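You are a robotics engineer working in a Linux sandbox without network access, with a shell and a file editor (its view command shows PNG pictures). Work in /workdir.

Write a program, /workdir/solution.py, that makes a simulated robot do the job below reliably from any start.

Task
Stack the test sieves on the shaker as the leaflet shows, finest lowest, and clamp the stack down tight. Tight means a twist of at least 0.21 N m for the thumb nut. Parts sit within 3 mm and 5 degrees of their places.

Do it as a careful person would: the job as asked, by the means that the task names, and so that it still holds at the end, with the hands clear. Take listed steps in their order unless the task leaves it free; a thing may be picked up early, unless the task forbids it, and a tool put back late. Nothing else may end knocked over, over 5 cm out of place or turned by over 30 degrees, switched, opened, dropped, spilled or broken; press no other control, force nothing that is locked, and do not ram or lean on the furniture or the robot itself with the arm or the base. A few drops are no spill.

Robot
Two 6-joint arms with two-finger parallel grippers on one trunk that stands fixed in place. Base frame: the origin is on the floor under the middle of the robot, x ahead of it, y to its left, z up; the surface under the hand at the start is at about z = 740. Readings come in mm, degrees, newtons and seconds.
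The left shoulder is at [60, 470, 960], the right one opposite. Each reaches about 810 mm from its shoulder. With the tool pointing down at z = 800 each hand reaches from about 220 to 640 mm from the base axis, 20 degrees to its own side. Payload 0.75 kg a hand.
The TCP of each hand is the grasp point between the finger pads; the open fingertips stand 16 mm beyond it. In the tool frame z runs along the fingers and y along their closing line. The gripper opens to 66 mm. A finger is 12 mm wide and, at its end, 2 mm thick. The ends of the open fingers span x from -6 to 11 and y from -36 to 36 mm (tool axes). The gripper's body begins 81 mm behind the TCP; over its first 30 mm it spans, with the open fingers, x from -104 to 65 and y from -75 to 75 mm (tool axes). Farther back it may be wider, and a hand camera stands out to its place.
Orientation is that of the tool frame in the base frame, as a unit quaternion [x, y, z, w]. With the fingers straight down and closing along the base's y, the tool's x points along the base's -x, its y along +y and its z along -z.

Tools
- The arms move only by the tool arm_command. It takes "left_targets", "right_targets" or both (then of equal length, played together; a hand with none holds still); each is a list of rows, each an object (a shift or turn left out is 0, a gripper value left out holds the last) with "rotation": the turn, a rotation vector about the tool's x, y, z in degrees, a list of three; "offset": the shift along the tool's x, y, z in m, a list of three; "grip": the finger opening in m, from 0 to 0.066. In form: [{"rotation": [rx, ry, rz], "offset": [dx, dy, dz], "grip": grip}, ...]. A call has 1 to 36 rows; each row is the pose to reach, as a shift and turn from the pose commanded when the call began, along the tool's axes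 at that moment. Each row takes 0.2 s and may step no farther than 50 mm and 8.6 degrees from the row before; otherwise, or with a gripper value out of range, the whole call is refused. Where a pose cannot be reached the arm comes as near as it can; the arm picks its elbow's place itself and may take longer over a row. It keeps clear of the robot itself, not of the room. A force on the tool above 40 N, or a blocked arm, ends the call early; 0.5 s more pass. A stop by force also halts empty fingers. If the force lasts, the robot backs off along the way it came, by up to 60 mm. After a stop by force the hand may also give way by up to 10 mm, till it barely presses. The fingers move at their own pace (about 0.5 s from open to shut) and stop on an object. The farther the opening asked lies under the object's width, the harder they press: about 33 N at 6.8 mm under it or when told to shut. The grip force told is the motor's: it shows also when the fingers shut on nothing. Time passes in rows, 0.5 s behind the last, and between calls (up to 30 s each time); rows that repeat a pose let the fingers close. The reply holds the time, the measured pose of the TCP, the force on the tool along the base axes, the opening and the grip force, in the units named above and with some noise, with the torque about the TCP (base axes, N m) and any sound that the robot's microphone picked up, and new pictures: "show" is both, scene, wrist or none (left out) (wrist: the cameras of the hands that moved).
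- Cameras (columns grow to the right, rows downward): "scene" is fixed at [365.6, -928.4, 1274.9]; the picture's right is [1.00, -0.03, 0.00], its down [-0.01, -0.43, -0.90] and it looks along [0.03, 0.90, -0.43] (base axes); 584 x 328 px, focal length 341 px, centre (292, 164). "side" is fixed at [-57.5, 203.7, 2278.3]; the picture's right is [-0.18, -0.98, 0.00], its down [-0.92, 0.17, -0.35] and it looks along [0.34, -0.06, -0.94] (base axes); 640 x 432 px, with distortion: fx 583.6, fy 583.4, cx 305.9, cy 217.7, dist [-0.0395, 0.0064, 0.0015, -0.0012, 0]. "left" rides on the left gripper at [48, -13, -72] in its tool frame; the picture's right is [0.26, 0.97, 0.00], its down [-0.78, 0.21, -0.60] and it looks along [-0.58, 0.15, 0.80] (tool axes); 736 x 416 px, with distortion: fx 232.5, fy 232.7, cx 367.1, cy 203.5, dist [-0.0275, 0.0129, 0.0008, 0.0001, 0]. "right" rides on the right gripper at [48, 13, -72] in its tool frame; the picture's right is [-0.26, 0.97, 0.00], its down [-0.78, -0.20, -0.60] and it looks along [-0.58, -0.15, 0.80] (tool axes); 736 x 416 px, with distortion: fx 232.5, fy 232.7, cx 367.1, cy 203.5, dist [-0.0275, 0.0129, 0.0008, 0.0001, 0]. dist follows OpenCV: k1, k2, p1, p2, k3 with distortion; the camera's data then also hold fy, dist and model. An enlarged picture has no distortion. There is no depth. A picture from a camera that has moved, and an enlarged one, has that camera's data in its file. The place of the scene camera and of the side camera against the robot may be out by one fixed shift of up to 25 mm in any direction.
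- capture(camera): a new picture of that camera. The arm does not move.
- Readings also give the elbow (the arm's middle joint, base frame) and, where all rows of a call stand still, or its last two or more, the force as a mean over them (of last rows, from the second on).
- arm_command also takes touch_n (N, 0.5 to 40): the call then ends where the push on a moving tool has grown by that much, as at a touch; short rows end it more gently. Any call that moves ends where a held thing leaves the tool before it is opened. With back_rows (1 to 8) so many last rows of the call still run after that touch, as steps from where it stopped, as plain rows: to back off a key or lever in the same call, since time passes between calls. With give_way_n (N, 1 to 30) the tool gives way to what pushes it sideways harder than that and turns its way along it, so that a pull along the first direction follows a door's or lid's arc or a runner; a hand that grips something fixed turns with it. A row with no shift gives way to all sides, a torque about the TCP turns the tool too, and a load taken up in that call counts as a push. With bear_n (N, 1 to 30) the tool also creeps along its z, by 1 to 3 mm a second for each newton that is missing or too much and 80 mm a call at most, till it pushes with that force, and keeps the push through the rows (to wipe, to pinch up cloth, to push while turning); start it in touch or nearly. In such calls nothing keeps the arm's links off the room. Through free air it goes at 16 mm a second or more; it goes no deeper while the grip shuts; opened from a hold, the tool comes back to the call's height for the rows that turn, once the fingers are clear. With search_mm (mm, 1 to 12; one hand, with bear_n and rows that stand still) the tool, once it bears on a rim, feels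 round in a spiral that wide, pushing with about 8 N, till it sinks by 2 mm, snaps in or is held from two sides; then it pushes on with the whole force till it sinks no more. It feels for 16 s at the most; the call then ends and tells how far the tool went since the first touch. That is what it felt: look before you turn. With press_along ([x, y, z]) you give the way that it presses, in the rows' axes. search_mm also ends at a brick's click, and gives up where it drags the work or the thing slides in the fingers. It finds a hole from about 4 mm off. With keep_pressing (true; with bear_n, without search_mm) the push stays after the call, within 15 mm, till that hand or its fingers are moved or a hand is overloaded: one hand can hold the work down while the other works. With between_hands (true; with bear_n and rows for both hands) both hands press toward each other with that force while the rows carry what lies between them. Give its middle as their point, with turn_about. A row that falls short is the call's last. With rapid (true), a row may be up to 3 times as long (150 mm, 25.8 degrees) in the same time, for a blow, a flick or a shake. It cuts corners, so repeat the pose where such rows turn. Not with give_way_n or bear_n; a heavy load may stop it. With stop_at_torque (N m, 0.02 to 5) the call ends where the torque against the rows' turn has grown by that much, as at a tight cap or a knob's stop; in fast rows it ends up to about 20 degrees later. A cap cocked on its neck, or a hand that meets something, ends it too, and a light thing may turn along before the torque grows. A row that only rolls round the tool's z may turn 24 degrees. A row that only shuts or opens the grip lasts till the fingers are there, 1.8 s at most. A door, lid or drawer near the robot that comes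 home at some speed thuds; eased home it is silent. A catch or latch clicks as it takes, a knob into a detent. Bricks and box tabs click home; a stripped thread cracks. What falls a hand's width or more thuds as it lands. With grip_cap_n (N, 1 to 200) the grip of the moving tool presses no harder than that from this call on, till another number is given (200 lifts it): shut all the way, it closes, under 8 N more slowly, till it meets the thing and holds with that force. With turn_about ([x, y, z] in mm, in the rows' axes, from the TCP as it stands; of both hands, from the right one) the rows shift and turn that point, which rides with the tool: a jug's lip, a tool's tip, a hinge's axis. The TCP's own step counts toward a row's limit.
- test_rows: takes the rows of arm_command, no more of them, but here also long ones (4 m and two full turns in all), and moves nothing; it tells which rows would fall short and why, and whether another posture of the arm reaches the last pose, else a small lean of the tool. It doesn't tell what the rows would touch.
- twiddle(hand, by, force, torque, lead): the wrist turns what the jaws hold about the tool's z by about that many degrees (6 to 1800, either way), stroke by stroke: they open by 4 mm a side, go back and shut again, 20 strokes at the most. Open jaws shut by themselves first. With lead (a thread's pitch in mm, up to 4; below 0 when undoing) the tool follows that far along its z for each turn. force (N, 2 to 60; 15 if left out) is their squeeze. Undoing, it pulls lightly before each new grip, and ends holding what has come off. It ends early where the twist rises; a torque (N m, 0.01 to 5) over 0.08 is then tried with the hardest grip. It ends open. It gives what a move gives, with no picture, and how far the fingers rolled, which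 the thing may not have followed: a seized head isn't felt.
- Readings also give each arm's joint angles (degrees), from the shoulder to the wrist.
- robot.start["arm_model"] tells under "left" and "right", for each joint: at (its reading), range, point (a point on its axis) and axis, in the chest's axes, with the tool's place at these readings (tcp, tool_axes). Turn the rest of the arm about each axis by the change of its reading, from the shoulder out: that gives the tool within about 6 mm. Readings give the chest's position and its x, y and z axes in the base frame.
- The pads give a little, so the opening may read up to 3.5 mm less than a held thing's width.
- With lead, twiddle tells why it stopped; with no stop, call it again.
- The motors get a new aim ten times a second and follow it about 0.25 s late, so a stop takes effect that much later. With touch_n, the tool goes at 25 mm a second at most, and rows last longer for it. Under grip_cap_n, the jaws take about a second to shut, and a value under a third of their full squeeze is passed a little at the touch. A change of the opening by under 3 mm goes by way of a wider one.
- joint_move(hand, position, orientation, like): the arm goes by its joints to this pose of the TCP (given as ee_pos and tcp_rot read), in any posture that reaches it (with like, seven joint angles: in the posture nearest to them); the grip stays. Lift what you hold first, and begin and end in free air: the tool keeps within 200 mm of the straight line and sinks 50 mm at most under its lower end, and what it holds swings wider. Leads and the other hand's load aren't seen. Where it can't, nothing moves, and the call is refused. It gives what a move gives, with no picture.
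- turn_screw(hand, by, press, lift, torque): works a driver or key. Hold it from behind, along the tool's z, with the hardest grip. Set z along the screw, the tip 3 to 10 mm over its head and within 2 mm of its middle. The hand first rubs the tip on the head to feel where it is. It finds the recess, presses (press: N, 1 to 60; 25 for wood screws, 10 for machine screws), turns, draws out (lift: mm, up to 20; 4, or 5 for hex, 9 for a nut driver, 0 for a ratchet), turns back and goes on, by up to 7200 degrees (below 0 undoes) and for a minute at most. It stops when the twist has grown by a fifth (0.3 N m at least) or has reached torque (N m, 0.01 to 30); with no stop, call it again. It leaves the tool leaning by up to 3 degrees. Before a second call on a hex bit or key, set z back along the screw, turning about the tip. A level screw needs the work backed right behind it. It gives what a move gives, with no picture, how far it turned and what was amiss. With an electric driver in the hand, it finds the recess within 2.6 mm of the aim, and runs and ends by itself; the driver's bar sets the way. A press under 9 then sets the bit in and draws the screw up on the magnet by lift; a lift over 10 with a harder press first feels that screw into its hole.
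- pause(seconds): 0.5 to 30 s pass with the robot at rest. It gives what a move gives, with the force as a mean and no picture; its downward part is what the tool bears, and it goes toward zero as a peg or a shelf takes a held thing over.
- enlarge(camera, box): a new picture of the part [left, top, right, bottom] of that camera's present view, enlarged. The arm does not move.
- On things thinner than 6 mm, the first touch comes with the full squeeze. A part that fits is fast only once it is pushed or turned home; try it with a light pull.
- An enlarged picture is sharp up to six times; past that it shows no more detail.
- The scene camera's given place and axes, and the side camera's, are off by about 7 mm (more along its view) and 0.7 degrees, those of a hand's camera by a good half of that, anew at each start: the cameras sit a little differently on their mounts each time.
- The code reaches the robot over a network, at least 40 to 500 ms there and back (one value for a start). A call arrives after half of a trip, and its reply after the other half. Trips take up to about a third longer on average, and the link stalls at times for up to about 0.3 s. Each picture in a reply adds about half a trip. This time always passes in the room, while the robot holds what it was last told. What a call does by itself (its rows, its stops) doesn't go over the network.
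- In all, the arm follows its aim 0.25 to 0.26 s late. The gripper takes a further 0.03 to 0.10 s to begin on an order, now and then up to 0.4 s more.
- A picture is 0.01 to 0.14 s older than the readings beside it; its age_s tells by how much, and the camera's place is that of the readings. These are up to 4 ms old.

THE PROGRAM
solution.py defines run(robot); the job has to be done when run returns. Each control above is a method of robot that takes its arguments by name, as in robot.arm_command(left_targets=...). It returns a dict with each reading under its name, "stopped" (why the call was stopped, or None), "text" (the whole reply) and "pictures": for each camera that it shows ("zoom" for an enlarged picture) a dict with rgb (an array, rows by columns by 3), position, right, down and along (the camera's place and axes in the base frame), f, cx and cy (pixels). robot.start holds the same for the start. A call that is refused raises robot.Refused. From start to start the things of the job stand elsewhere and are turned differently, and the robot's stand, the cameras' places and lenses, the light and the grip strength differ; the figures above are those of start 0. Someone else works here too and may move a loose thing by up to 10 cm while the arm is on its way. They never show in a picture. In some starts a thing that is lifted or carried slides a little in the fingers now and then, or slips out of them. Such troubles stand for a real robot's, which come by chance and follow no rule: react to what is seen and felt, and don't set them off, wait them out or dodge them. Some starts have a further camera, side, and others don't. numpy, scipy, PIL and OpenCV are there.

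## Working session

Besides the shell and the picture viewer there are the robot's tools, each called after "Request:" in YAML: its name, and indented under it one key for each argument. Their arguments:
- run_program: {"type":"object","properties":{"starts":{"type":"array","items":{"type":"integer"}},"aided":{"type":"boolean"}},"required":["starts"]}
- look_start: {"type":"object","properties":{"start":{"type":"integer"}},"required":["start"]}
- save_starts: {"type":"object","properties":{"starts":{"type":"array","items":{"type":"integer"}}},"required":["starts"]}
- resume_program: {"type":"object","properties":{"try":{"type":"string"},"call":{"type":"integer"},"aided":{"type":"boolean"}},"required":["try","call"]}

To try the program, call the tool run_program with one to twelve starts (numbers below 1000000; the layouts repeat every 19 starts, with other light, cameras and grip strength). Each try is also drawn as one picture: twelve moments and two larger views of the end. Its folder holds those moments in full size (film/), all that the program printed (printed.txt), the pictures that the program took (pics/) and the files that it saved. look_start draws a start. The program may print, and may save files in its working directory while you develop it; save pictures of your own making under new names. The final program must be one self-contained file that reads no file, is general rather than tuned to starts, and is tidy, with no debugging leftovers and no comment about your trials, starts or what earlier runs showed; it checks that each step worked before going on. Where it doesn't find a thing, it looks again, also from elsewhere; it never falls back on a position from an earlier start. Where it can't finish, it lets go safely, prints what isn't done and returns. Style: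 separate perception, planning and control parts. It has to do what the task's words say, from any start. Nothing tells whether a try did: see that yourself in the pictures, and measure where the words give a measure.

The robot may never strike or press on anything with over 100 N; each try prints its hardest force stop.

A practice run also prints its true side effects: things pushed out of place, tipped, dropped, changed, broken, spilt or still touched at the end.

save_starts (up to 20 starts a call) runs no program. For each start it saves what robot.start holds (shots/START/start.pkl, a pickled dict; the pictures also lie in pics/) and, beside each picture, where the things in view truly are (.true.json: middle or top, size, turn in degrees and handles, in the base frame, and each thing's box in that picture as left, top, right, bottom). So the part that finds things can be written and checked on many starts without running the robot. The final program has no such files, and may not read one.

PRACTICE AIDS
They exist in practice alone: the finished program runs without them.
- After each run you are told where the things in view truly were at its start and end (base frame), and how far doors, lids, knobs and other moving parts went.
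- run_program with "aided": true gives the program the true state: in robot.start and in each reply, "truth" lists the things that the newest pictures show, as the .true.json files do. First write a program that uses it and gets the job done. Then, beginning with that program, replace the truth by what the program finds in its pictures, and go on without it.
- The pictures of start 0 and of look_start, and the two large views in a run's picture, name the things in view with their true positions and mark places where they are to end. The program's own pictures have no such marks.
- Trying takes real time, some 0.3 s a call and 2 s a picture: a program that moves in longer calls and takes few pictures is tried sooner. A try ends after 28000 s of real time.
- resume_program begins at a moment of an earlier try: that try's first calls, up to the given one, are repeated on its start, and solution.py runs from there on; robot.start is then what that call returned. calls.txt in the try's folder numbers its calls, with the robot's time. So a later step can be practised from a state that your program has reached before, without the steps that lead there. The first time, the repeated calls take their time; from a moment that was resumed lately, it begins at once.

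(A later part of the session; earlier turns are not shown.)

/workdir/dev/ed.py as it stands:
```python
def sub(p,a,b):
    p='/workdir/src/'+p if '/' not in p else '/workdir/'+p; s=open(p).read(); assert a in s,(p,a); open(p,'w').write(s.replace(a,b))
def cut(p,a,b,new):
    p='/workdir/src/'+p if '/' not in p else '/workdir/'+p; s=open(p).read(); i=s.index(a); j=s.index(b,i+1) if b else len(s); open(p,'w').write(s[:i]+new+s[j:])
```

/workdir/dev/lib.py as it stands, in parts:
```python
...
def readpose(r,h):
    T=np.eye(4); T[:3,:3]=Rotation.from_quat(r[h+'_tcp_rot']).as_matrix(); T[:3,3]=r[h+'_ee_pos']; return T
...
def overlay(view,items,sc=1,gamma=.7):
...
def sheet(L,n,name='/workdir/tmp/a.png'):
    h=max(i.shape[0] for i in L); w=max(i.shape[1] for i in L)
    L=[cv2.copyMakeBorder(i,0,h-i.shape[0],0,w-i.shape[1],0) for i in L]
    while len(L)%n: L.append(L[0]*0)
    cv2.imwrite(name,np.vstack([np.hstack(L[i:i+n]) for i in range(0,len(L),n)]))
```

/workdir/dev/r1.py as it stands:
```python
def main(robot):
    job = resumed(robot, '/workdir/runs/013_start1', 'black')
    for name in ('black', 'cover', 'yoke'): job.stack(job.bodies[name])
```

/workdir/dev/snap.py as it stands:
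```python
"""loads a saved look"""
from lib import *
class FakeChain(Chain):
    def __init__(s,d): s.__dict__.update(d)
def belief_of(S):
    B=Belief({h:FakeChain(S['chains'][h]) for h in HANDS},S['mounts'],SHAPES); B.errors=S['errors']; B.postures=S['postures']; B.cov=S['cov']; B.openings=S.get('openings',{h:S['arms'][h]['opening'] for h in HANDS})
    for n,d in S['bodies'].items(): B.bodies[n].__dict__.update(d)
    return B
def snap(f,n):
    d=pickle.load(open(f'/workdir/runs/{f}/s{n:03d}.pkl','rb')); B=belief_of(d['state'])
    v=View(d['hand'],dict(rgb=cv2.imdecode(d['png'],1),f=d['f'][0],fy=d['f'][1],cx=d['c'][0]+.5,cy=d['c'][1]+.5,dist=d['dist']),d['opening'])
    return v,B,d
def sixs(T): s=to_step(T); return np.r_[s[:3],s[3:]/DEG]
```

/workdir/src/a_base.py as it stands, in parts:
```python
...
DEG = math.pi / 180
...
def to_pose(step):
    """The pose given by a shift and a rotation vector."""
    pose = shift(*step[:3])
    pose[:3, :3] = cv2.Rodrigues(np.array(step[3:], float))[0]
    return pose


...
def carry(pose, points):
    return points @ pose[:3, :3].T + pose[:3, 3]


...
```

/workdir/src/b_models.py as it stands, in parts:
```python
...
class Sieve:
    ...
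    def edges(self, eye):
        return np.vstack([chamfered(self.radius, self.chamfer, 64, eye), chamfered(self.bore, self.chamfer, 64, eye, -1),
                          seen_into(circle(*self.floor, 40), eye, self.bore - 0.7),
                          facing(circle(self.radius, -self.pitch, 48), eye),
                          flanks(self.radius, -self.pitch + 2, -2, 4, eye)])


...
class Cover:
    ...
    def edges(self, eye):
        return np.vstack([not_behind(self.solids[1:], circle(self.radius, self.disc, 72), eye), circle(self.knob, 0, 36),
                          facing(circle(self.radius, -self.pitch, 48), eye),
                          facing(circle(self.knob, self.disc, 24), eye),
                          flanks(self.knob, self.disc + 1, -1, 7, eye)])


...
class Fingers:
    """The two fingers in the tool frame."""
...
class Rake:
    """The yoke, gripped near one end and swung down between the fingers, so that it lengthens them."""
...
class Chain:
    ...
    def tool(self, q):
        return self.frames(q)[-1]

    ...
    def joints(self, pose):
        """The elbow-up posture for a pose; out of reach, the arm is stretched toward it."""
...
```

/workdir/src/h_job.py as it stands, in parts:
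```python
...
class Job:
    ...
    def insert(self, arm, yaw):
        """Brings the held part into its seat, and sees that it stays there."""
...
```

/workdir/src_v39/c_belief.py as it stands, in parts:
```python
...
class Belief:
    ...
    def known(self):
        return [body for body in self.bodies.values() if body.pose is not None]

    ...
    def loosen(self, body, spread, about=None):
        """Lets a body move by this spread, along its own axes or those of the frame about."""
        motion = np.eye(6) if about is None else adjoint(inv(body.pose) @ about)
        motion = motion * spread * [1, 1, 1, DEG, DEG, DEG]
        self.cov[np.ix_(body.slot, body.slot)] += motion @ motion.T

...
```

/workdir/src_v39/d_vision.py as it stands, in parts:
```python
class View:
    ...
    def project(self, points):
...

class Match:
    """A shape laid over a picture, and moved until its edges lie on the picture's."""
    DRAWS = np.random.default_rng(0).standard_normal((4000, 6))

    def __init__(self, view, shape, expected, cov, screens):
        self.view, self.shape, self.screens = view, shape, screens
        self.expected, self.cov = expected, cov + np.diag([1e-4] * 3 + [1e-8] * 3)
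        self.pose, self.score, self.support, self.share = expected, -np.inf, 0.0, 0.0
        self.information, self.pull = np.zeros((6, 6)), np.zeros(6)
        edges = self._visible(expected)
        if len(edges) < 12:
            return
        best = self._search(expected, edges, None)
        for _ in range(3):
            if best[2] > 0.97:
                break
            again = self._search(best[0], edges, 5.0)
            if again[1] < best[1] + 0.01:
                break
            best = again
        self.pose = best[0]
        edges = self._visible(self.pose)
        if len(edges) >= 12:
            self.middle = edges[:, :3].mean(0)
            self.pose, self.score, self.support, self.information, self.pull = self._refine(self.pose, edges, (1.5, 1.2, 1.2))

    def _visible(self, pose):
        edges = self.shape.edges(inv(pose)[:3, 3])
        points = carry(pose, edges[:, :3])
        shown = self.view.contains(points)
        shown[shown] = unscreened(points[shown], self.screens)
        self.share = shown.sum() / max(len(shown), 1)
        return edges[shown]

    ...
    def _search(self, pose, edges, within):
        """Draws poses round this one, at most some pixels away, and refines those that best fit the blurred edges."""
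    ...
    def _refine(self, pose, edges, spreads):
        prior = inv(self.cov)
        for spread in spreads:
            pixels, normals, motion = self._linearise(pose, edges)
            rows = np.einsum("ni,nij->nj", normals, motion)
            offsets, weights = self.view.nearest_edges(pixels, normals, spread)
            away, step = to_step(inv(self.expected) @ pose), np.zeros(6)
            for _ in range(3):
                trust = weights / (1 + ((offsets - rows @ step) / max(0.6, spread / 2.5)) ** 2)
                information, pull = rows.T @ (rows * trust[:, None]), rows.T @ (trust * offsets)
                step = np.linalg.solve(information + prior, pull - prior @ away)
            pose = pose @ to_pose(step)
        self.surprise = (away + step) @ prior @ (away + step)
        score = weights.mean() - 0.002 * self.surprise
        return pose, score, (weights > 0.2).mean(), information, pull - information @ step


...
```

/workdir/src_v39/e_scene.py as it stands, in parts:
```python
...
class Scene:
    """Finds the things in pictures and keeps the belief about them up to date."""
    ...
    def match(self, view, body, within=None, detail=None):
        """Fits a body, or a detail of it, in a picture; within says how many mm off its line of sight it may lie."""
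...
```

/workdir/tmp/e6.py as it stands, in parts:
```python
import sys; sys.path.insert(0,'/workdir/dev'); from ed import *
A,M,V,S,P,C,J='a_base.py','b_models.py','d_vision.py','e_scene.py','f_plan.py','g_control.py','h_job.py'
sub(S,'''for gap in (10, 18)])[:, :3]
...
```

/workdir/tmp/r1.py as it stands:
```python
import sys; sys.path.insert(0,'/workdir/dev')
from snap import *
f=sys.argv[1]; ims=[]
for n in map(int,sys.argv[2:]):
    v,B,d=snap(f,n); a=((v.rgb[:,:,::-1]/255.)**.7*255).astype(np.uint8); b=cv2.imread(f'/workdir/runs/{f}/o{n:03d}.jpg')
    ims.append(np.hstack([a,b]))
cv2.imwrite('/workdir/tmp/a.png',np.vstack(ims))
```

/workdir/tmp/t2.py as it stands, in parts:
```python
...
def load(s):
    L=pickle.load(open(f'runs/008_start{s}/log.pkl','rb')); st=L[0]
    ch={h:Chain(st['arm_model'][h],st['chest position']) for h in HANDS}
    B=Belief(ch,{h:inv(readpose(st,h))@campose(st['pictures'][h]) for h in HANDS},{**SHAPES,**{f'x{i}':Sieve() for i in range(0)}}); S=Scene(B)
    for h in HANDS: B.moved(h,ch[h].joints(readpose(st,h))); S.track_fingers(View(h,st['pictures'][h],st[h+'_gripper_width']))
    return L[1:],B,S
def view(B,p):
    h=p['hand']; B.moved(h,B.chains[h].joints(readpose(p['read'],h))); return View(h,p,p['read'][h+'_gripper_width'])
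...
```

```bash
cd /workdir; sed -n '/rake_out/,$p' runs/040_start55/log.txt | cut -c1-200 | head -70
```

```text
[16 32s]  rake_out black
[18 36s]   look 7 right [152.  50. 614. 311.]
[18 36s]     track yoke OK sup 1.00 sh 1.00 sc 0.83 [-2.19 -0.26  0.91 -0.03 -0.04 -0.04]
[20 38s]   dock [ -2.85  -1.43 -25.1   -0.01  -0.2   -0.06] -> [ 0.1  -0.35 -2.15 -0.04  0.16  0.12]
[21 38s]   look 8 right [139.  59. 628. 335.]
[21 38s]     track yoke OK sup 0.99 sh 1.00 sc 0.84 [-0.04 -0.16 -0.22  0.03 -0.15 -0.04]
[22 39s]   sink 19.3 [ 0.04  0.16 -0.13  0.05  0.06 -0.12] F [ 1.    1.    2.3   0.    0.09 -0.15] w 44.4
[27 47s]   look 9 right [158.  26. 600. 275.]
[27 47s]     track yoke OK sup 0.99 sh 0.63 sc 0.85 [ -2.22   0.27  44.32   0.19 -29.77   0.27]
[27 47s] DRAG [672.71 -60.65 764.  ] [187.5  40.   24. ] [-74.36  -9.79   0.  ] held [-0.45 -0.    0.89] [-80.7    1.05 -12.81] 0.0s
[29 51s]   look 10 right [151.   0. 593. 250.]
[29 51s]     track yoke OK sup 1.00 sh 0.91 sc 0.83 [ 0.6  -0.16 -0.25  0.25  0.12 -0.08]
[29 51s]     track black FAIL sup 0.46 sh 1.00 sc 0.25 [11.46  7.12 16.9   0.85 -1.72  1.71]
[30 51s]   look 11 right None
[30 51s]     track first nut OK sup 1.00 sh 1.00 sc 0.81 [-1.22  1.21 -1.97 -0.14  0.1   0.31]
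[30 51s]     track pan OK sup 0.98 sh 1.00 sc 0.71 [ 3.14  0.1   1.07  0.04 -0.04 -0.56]
[30 51s] TROUBLE Trouble('the black is not where it was')
[31 51s]   look 12 right [156.  57. 598. 306.]
[31 51s]     track yoke OK sup 1.00 sh 0.91 sc 0.83 [ 2.57  0.17  0.01  0.03 -0.02  0.21]
[34 61s]  release yoke [ 0.    0.   11.39  0.15 -0.51  0.  ]
[37 64s]   look 13 right [133. 104. 686. 416.]
[37 64s]     track yoke OK sup 0.91 sh 0.73 sc 0.69 [0.95 1.73 0.06 0.09 0.14 0.46]
[37 64s]  rests True [ 1.53  1.25 -0.01  0.    0.    0.37]
[37 64s]  rake_out black
[37 64s]  park right
[40 72s]   look 14 left [160   0 576 235]
[40 72s]     track shaker OK sup 1.00 sh 0.83 sc 0.82 [-0.23 -0.37  0.25  0.02 -0.08 -0.11]
[40 72s]     track second nut OK sup 0.85 sh 1.00 sc 0.55 [ 0.77 -1.16 -0.8  -0.13 -0.09  0.06]
[40 72s]     track blue OK sup 0.90 sh 0.80 sc 0.72 [-0.12  0.61  0.7   0.08 -0.01  0.02]
[40 72s]     track purple OK sup 0.78 sh 1.00 sc 0.62 [ 0.22 -0.06 -0.43 -0.05  0.01 -0.02]
[40 72s]     track yellow OK sup 0.89 sh 1.00 sc 0.70 [ 0.17 -0.14 -0.27  0.01  0.05 -0.02]
[40 72s]     track green FAIL sup 0.36 sh 1.00 sc 0.17 [-0.05  0.22 -0.16  0.01  0.01  0.01]
[40 72s]     track pan OK sup 0.87 sh 1.00 sc 0.58 [ 0.06  0.08 -0.19 -0.01  0.04 -0.01]
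[40 72s]     adopt green [ 605.55 -198.65  764.  ] sc 0.57
[42 74s]   look 15 left [160   0 576 235]
[42 74s]     track second nut OK sup 0.92 sh 1.00 sc 0.64 [ 0.82 -1.83 -0.27 -0.2  -0.06 -0.08]
[42 74s]     track blue OK sup 0.71 sh 1.00 sc 0.55 [ 0.42  1.06  0.93  0.08 -0.11  0.07]
[42 74s]     track purple OK sup 0.69 sh 1.00 sc 0.52 [-0.01 -0.34 -0.99 -0.07 -0.03 -0.01]
[42 74s]     track red OK sup 0.85 sh 1.00 sc 0.55 [-0.24  0.33 -0.34  0.04  0.01  0.02]
[44 78s]   look 16 left [160   0 576 235]
[44 78s]     track shaker OK sup 0.97 sh 0.26 sc 0.77 [-0.38 -0.23 -0.16 -0.02  0.07 -0.03]
[44 78s]     track blue OK sup 0.69 sh 1.00 sc 0.54 [-0.35  0.08  0.08 -0.01  0.03  0.04]
[44 78s]     track second nut OK sup 0.96 sh 1.00 sc 0.76 [-0.18  0.01 -0.39  0.07 -0.05 -0.07]
[46 81s]   look 17 left [160   0 576 235]
[46 81s]     track red OK sup 0.75 sh 1.00 sc 0.62 [ 0.91 -0.01  0.12  0.01 -0.09  0.01]
[46 81s]     track cover OK sup 0.97 sh 1.00 sc 0.72 [ 0.04 -0.13 -0.11  0.02 -0.08 -0.  ]
[46 81s]     track pan OK sup 0.90 sh 0.86 sc 0.66 [ 0.1  -0.1  -0.67 -0.01  0.13 -0.03]
[46 81s]     track yellow OK sup 0.86 sh 1.00 sc 0.67 [-0.24 -0.17  0.03  0.01  0.03 -0.01]
[46 81s]     track first nut OK sup 0.95 sh 1.00 sc 0.74 [ 0.19 -0.13  0.06 -0.01 -0.    0.01]
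[46 81s]  park left
[49 85s]   look 18 right [160   0 576 235]
[51 87s]   look 19 right [160   0 576 235]
[51 87s]     track orange OK sup 0.95 sh 1.00 sc 0.75 [ 0.37 -0.45  0.22 -0.06  0.07  0.01]
[51 87s]     track purple OK sup 0.83 sh 1.00 sc 0.65 [ 0.06  0.05  0.12 -0.    0.03  0.01]
[53 90s]   look 20 right [160   0 576 235]
[53 90s]     track orange OK sup 0.79 sh 1.00 sc 0.64 [-0.54  0.54 -0.3   0.07  0.04 -0.01]
[53 90s]     track second nut OK sup 0.99 sh 1.00 sc 0.80 [-0.91 -0.12 -1.26 -0.15  0.02  0.15]
[55 92s]   look 21 right [160   0 576 235]
[55 92s]     track shaker OK sup 0.98 sh 0.55 sc 0.83 [ 0.67  0.2  -0.31 -0.11 -0.09  0.25]
[55 92s]     track purple OK sup 0.80 sh 1.00 sc 0.65 [ 0.15  0.28  0.3   0.01 -0.06 -0.01]
[55 92s]     track orange OK sup 0.90 sh 1.00 sc 0.74 [-0.41  0.09  0.03  0.05  0.02 -0.02]
[55 92s]     track green OK sup 0.79 sh 0.90 sc 0.54 [ 0.16 -0.04  0.2   0.    0.05 -0.01]
[55 92s]     track second nut OK sup 0.98 sh 1.00 sc 0.81 [-0.29 -0.08 -0.1  -0.01  0.01  0.03]
[55 92s]     track yoke OK sup 0.73 sh 1.00 sc 0.63 [ 0.46  0.55 -0.33  0.03 -0.03 -0.03]
[55 92s]  park right
[58 98s]   look 22 left [160   0 576 235]
[58 98s]     track shaker OK sup 0.99 sh 0.77 sc 0.80 [ 0.65 -0.59 -0.81  0.12 -0.04 -0.03]
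[58 98s]     track blue OK sup 0.94 sh 0.80 sc 0.70 [-0.29  0.33  0.58  0.05  0.03  0.05]
[58 98s]     track second nut OK sup 0.99 sh 1.00 sc 0.66 [-0.16 -0.16  0.16 -0.01  0.05  0.01]
[58 98s]     track red OK sup 0.83 sh 1.00 sc 0.68 [ 0.38 -0.22  0.55 -0.04 -0.05 -0.02]
```

View /workdir/runs/040_start55/film.png

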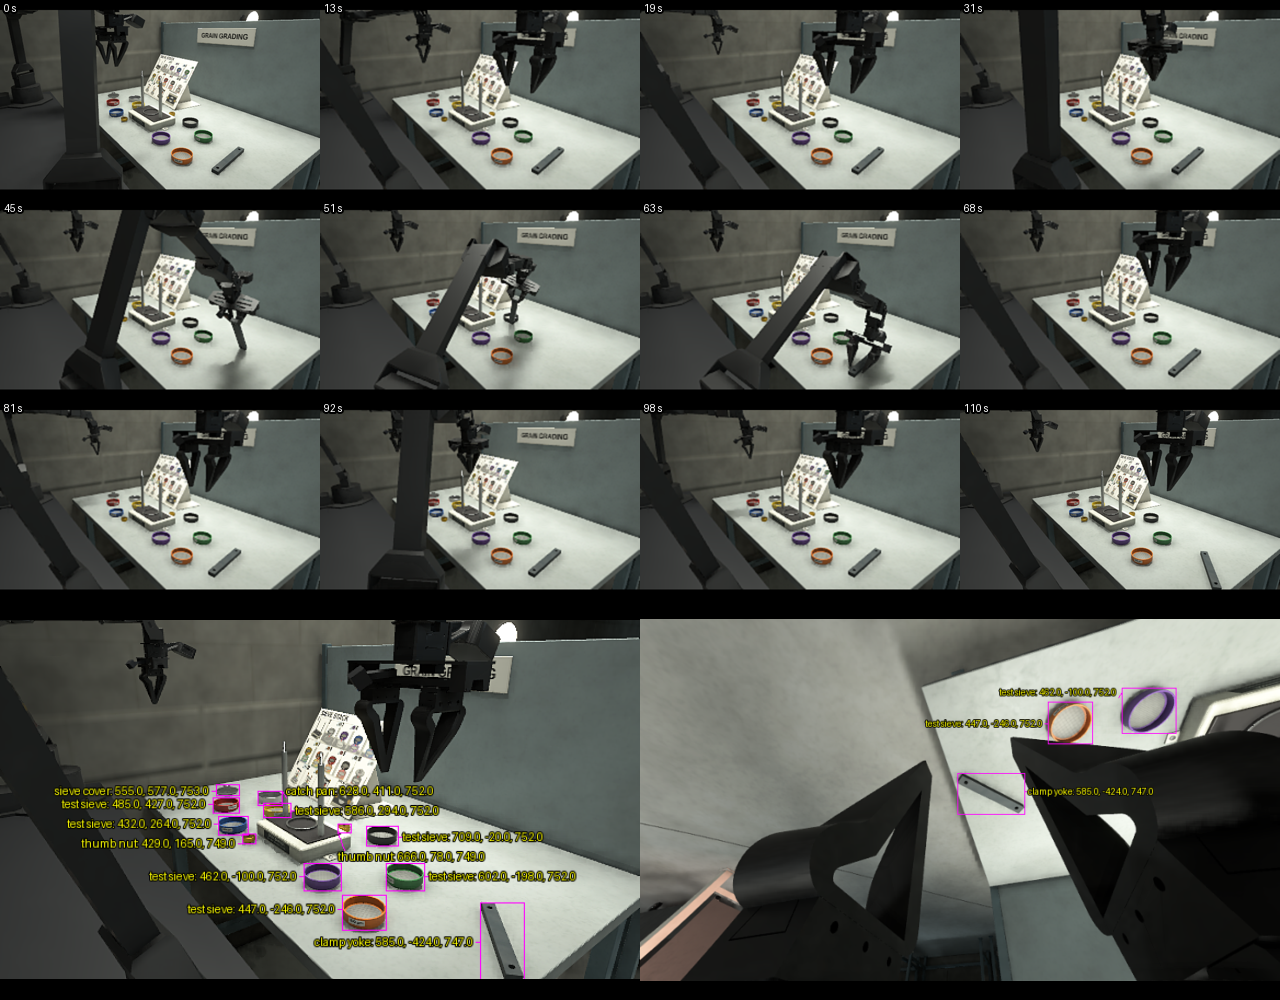

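```bash
cd /workdir; sed -n '/\[58 98s\]/,$p' runs/040_start55/log.txt | grep -v "track.*OK" | cut -c1-200 | head -30; python tmp/r1.py 040_start55 9 10 11; cat > tmp/v6.py <<'E'
import sys; sys.path.insert(0,'/workdir/dev')
from snap import *
f='040_start55'
M=pickle.load(open(f'/workdir/runs/{f}/moves.pkl','rb'))
for n,calls in ((9,[28]),(12,[32])):
    v,B,d=snap(f,n); y=B.bodies['yoke']; ch=B.chains['right']
    for c,name,k,r in M:
        if c in calls:
            T0=ch.tool(B.postures['right'])
            for row in k['right_targets']:
                T=T0@to_pose(np.r_[np.array(row['offset'])*1000,np.array(row['rotation'])*DEG]); q=ch.joints(T)
                print(c,carry(B.tool('right',q)@y.pose,Rake.tip))
            print('end',carry(B.tool('right',ch.joints(readpose(r,'right')))@y.pose,Rake.tip))
E
python tmp/v6.py
```

```text
[58 98s]   look 22 left [160   0 576 235]
[58 98s]     adopt black [716.21 -22.03 764.  ] sc 0.67
[58 98s]  park left
[61 105s]   look 23 right [156.  51. 613. 309.]
[61 105s]     track yoke FAIL sup 0.17 sh 1.00 sc 0.07 [-0.39 -0.07 -0.04 -0.    0.02  0.14]
[62 105s]   look 24 right None
[62 105s]     adopt yoke [ 587.56 -426.57  753.99] sc 0.85
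[62 105s] TROUBLE Trouble('the yoke is not where it was')
[62 105s]  park right
[63 110s] END cpu 24
28 [ 650.89 -318.27  739.07]
28 [ 639.67 -280.33  761.36]
28 [ 621.72 -244.4   769.12]
28 [ 602.17 -209.27  778.12]
28 [ 581.09 -175.13  788.42]
28 [ 558.51 -142.18  800.05]
28 [ 551.71 -120.37  784.27]
28 [ 573.97 -108.49  768.55]
28 [595.61 -95.01 753.49]
28 [617.16 -81.59 738.51]
28 [638.59 -68.28 723.61]
28 [649.2 -61.7 716.2]
end [663.14 -65.1  741.84]
32 [746.33 -63.9  803.88]
32 [ 743.4  -101.69  798.01]
32 [ 738.22 -139.75  792.61]
32 [ 730.97 -177.85  788.2 ]
32 [ 721.65 -215.85  784.81]
32 [ 710.29 -253.62  782.46]
32 [ 696.91 -291.    781.18]
32 [ 681.52 -327.86  781.01]
32 [ 673.09 -346.04  781.34]
end [ 667.   -341.75  763.51]
```

View /workdir/tmp/a.png

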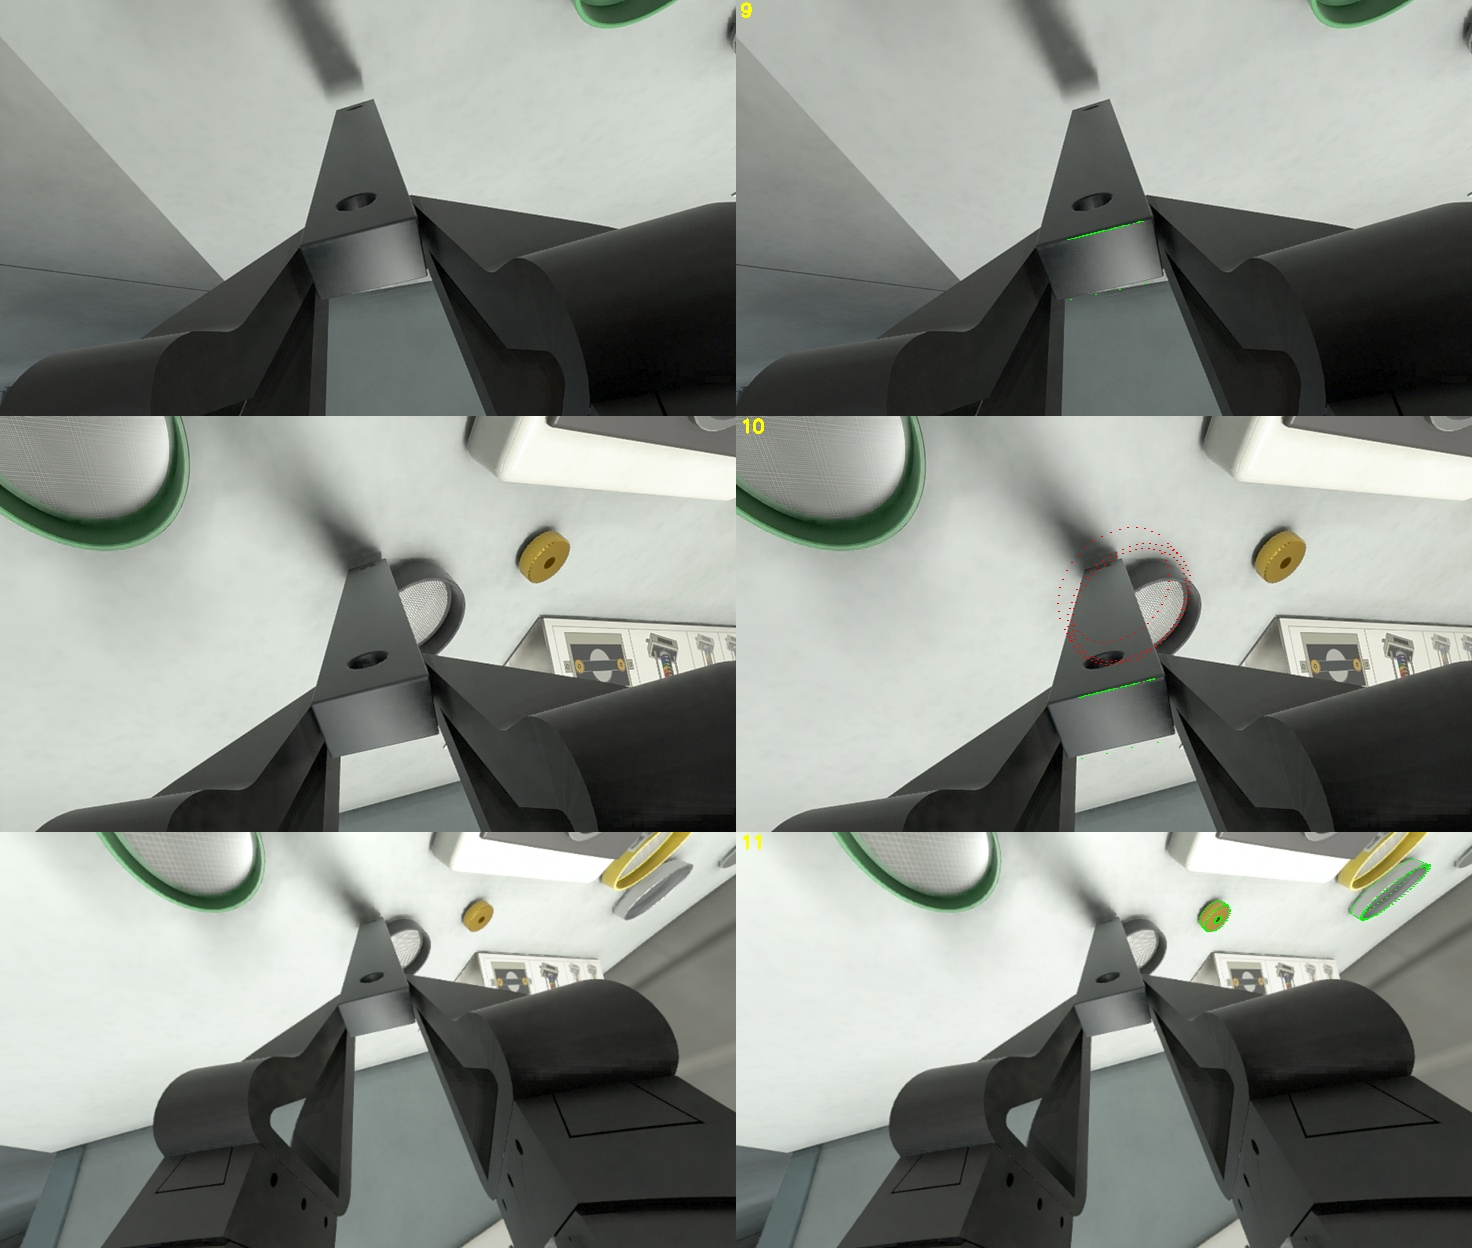

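```bash
cd /workdir; cat > tmp/v7.py <<'E'
import sys; sys.path.insert(0,'/workdir/dev')
from snap import *
L=[]
for f,n in [a.split(':') for a in sys.argv[1:]]:
    v,B,d=snap(f,int(n)); S=Scene(B); y=[b for b in B.known() if b.holder==v.hand][0]
    for spread in (S.STEADY,S.SLID):
        c=B.cov.copy(); B.loosen(y,spread,Fingers.pinch); m=S.match(v,y); B.cov=c
        print(f,n,y.name,'sup %.2f sh %.2f sc %.2f'%(m.support,m.share,m.score),sixs(inv(m.expected)@m.pose))
        L.append(overlay(v,[(carry(m.pose,m._visible(m.pose)[:,:3]),(0,255,0))]))
sheet(L,2)
E
python tmp/v7.py 040_start55:9; python - <<'E'
import sys; sys.path.insert(0,'/workdir/dev')
from ed import *
sub('d_vision.py','''        best = self._search(expected, edges, None)
''','''        self.extent = extent(view.project(carry(expected, edges[:, :3])))
        best = self._search(expected, edges, None)
''')
sub('d_vision.py','''        self.surprise = (away + step) @ prior @ (away + step)
        score = weights.mean() - 0.002 * self.surprise
''','''        score = weights.mean() * min(1, 1.2 * extent(pixels) / self.extent) - 0.002 * (away + step) @ prior @ (away + step)
''')
sub('d_vision.py','''class Match:''','''def extent(pixels):
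    """The share of these pixels that lie apart. An outline seen edge-on shrinks to a line, which fits any edge."""
    return len(np.unique(np.rint(pixels / 3) @ (1, 1000))) / len(pixels)


class Match:''')
E
grep -n "DRAG" runs/04*/log.txt runs/039*/log.txt | head -3; python tmp/v7.py 040_start55:9 040_start51:9 040_start52:9; grep -m1 -B2 DRAG runs/040_start5[12]/log.txt | cut -c1-150
```

```text
040_start55 9 yoke sup 0.99 sh 1.00 sc 0.82 [ 5.22  1.15  3.12 -0.5  -6.35 -0.04]
040_start55 9 yoke sup 0.99 sh 0.63 sc 0.85 [ -2.22   0.27  44.32   0.19 -29.77   0.27]
runs/040_start51/log.txt:91:[53 91s] DRAG [ 722.6  -168.46  763.99] [195.  48.  -8.] [-72.44 -19.41   0.  ] held [0.01 0.   1.  ] [-66.47  -0.12  -6.05] 0.1s
runs/040_start52/log.txt:43:[25 54s] DRAG [682.07  82.93 764.  ] [277.5  40.  -32. ] [  9.79 -74.36   0.  ] held [-0.02  0.01  1.  ] [-69.86   0.24  -1.99] 0.1s
runs/040_start52/log.txt:57:[36 74s] DRAG [691.2    7.81 764.  ] [172.5  48.   24. ] [-74.36   9.79   0.  ] held [0.05 0.01 1.  ] [-70.     0.17  -1.83] 0.1s
040_start55 9 yoke sup 0.99 sh 1.00 sc 0.82 [ 5.22  1.15  3.12 -0.5  -6.35 -0.04]
040_start55 9 yoke sup 0.99 sh 1.00 sc 0.84 [ 5.36  1.12  3.16 -0.39 -6.33 -0.03]
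runs/040_start51/log.txt-[53 91s]   look 20 right [143.  40. 584. 289.]
runs/040_start51/log.txt-[53 91s]     track yoke OK sup 0.98 sh 0.90 sc 0.82 [ 1.49  1.57  1.74 -0.27 -2.53  0.37]
runs/040_start51/log.txt:[53 91s] DRAG [ 722.6  -168.46  763.99] [195.  48.  -8.] [-72.44 -19.41   0.  ] held [0.01 0.   1.  ] [-66.47  -0.12  -6.05] 
--
runs/040_start52/log.txt-[25 54s]   look 8 right [138.  41. 580. 290.]
runs/040_start52/log.txt-[25 54s]     track yoke OK sup 0.99 sh 0.96 sc 0.79 [ 3.33  1.08 -0.36 -0.42 -4.07  0.67]
runs/040_start52/log.txt:[25 54s] DRAG [682.07  82.93 764.  ] [277.5  40.  -32. ] [  9.79 -74.36   0.  ] held [-0.02  0.01  1.  ] [-69.86   0.24  -1.9Traceback (most recent call last):
  File "/workdir/tmp/v7.py", line 5, in <module>
    v,B,d=snap(f,int(n)); S=Scene(B); y=[b for b in B.known() if b.holder==v.hand][0]
                                        ~~~~~~~~~~~~~~~~~~~~~~~~~~~~~~~~~~~~~~~~~~^^^
IndexError: list index out of range
```

View /workdir/tmp/a.png

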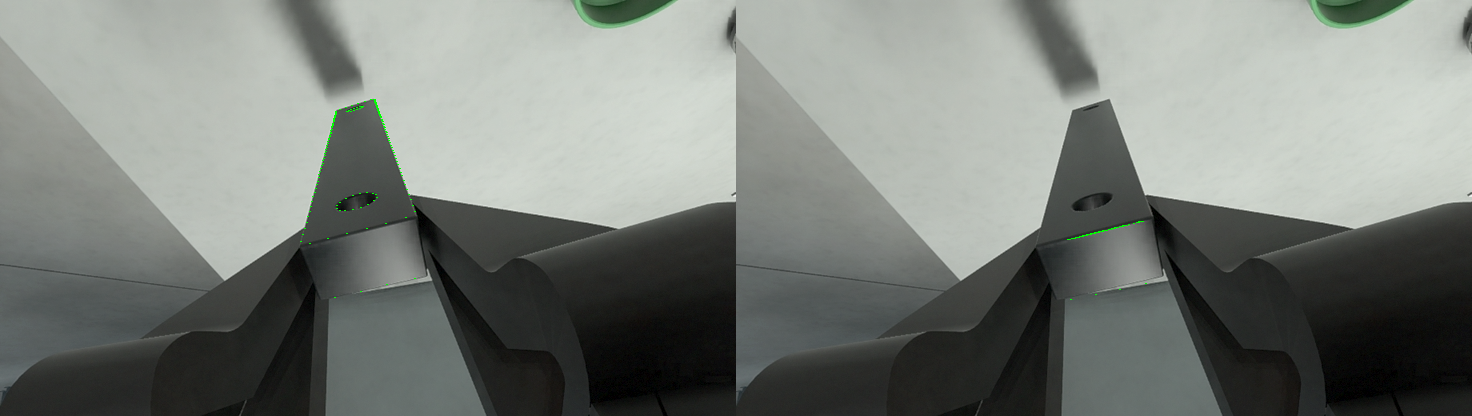

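```bash
cd /workdir; sed -i 's/min(1, 1.2 \* extent/min(1, 1.3 * extent/' src/d_vision.py; python tmp/v7.py 040_start55:9 040_start51:20 040_start52:8; grep -v "ok odd 0" tmp/mockA.txt | cut -c1-250; wc -l tmp/mockA.txt; python dev/build.py spy.py
```

```text
040_start55 9 yoke sup 0.99 sh 1.00 sc 0.82 [ 5.22  1.15  3.12 -0.5  -6.35 -0.04]
040_start55 9 yoke sup 0.99 sh 1.00 sc 0.84 [ 5.36  1.12  3.16 -0.39 -6.33 -0.03]
040_start51 20 yoke sup 0.98 sh 0.90 sc 0.82 [ 1.49  1.57  1.74 -0.27 -2.53  0.37]
040_start51 20 yoke sup 0.99 sh 0.90 sc 0.83 [ 0.69  1.8   1.5  -1.19 -2.56  0.34]
040_start52 8 yoke sup 0.99 sh 0.96 sc 0.79 [ 3.33  1.08 -0.36 -0.42 -4.07  0.67]
040_start52 8 yoke sup 0.99 sh 0.96 sc 0.80 [ 3.41  1.07 -0.34 -0.39 -4.06  0.67]
43 L5 ok odd 1 worst 7 81s ['TROUBLE no free way for the arm @ stack>insert>go>travel>route']
4 tmp/mockA.txt
2223 lines
```

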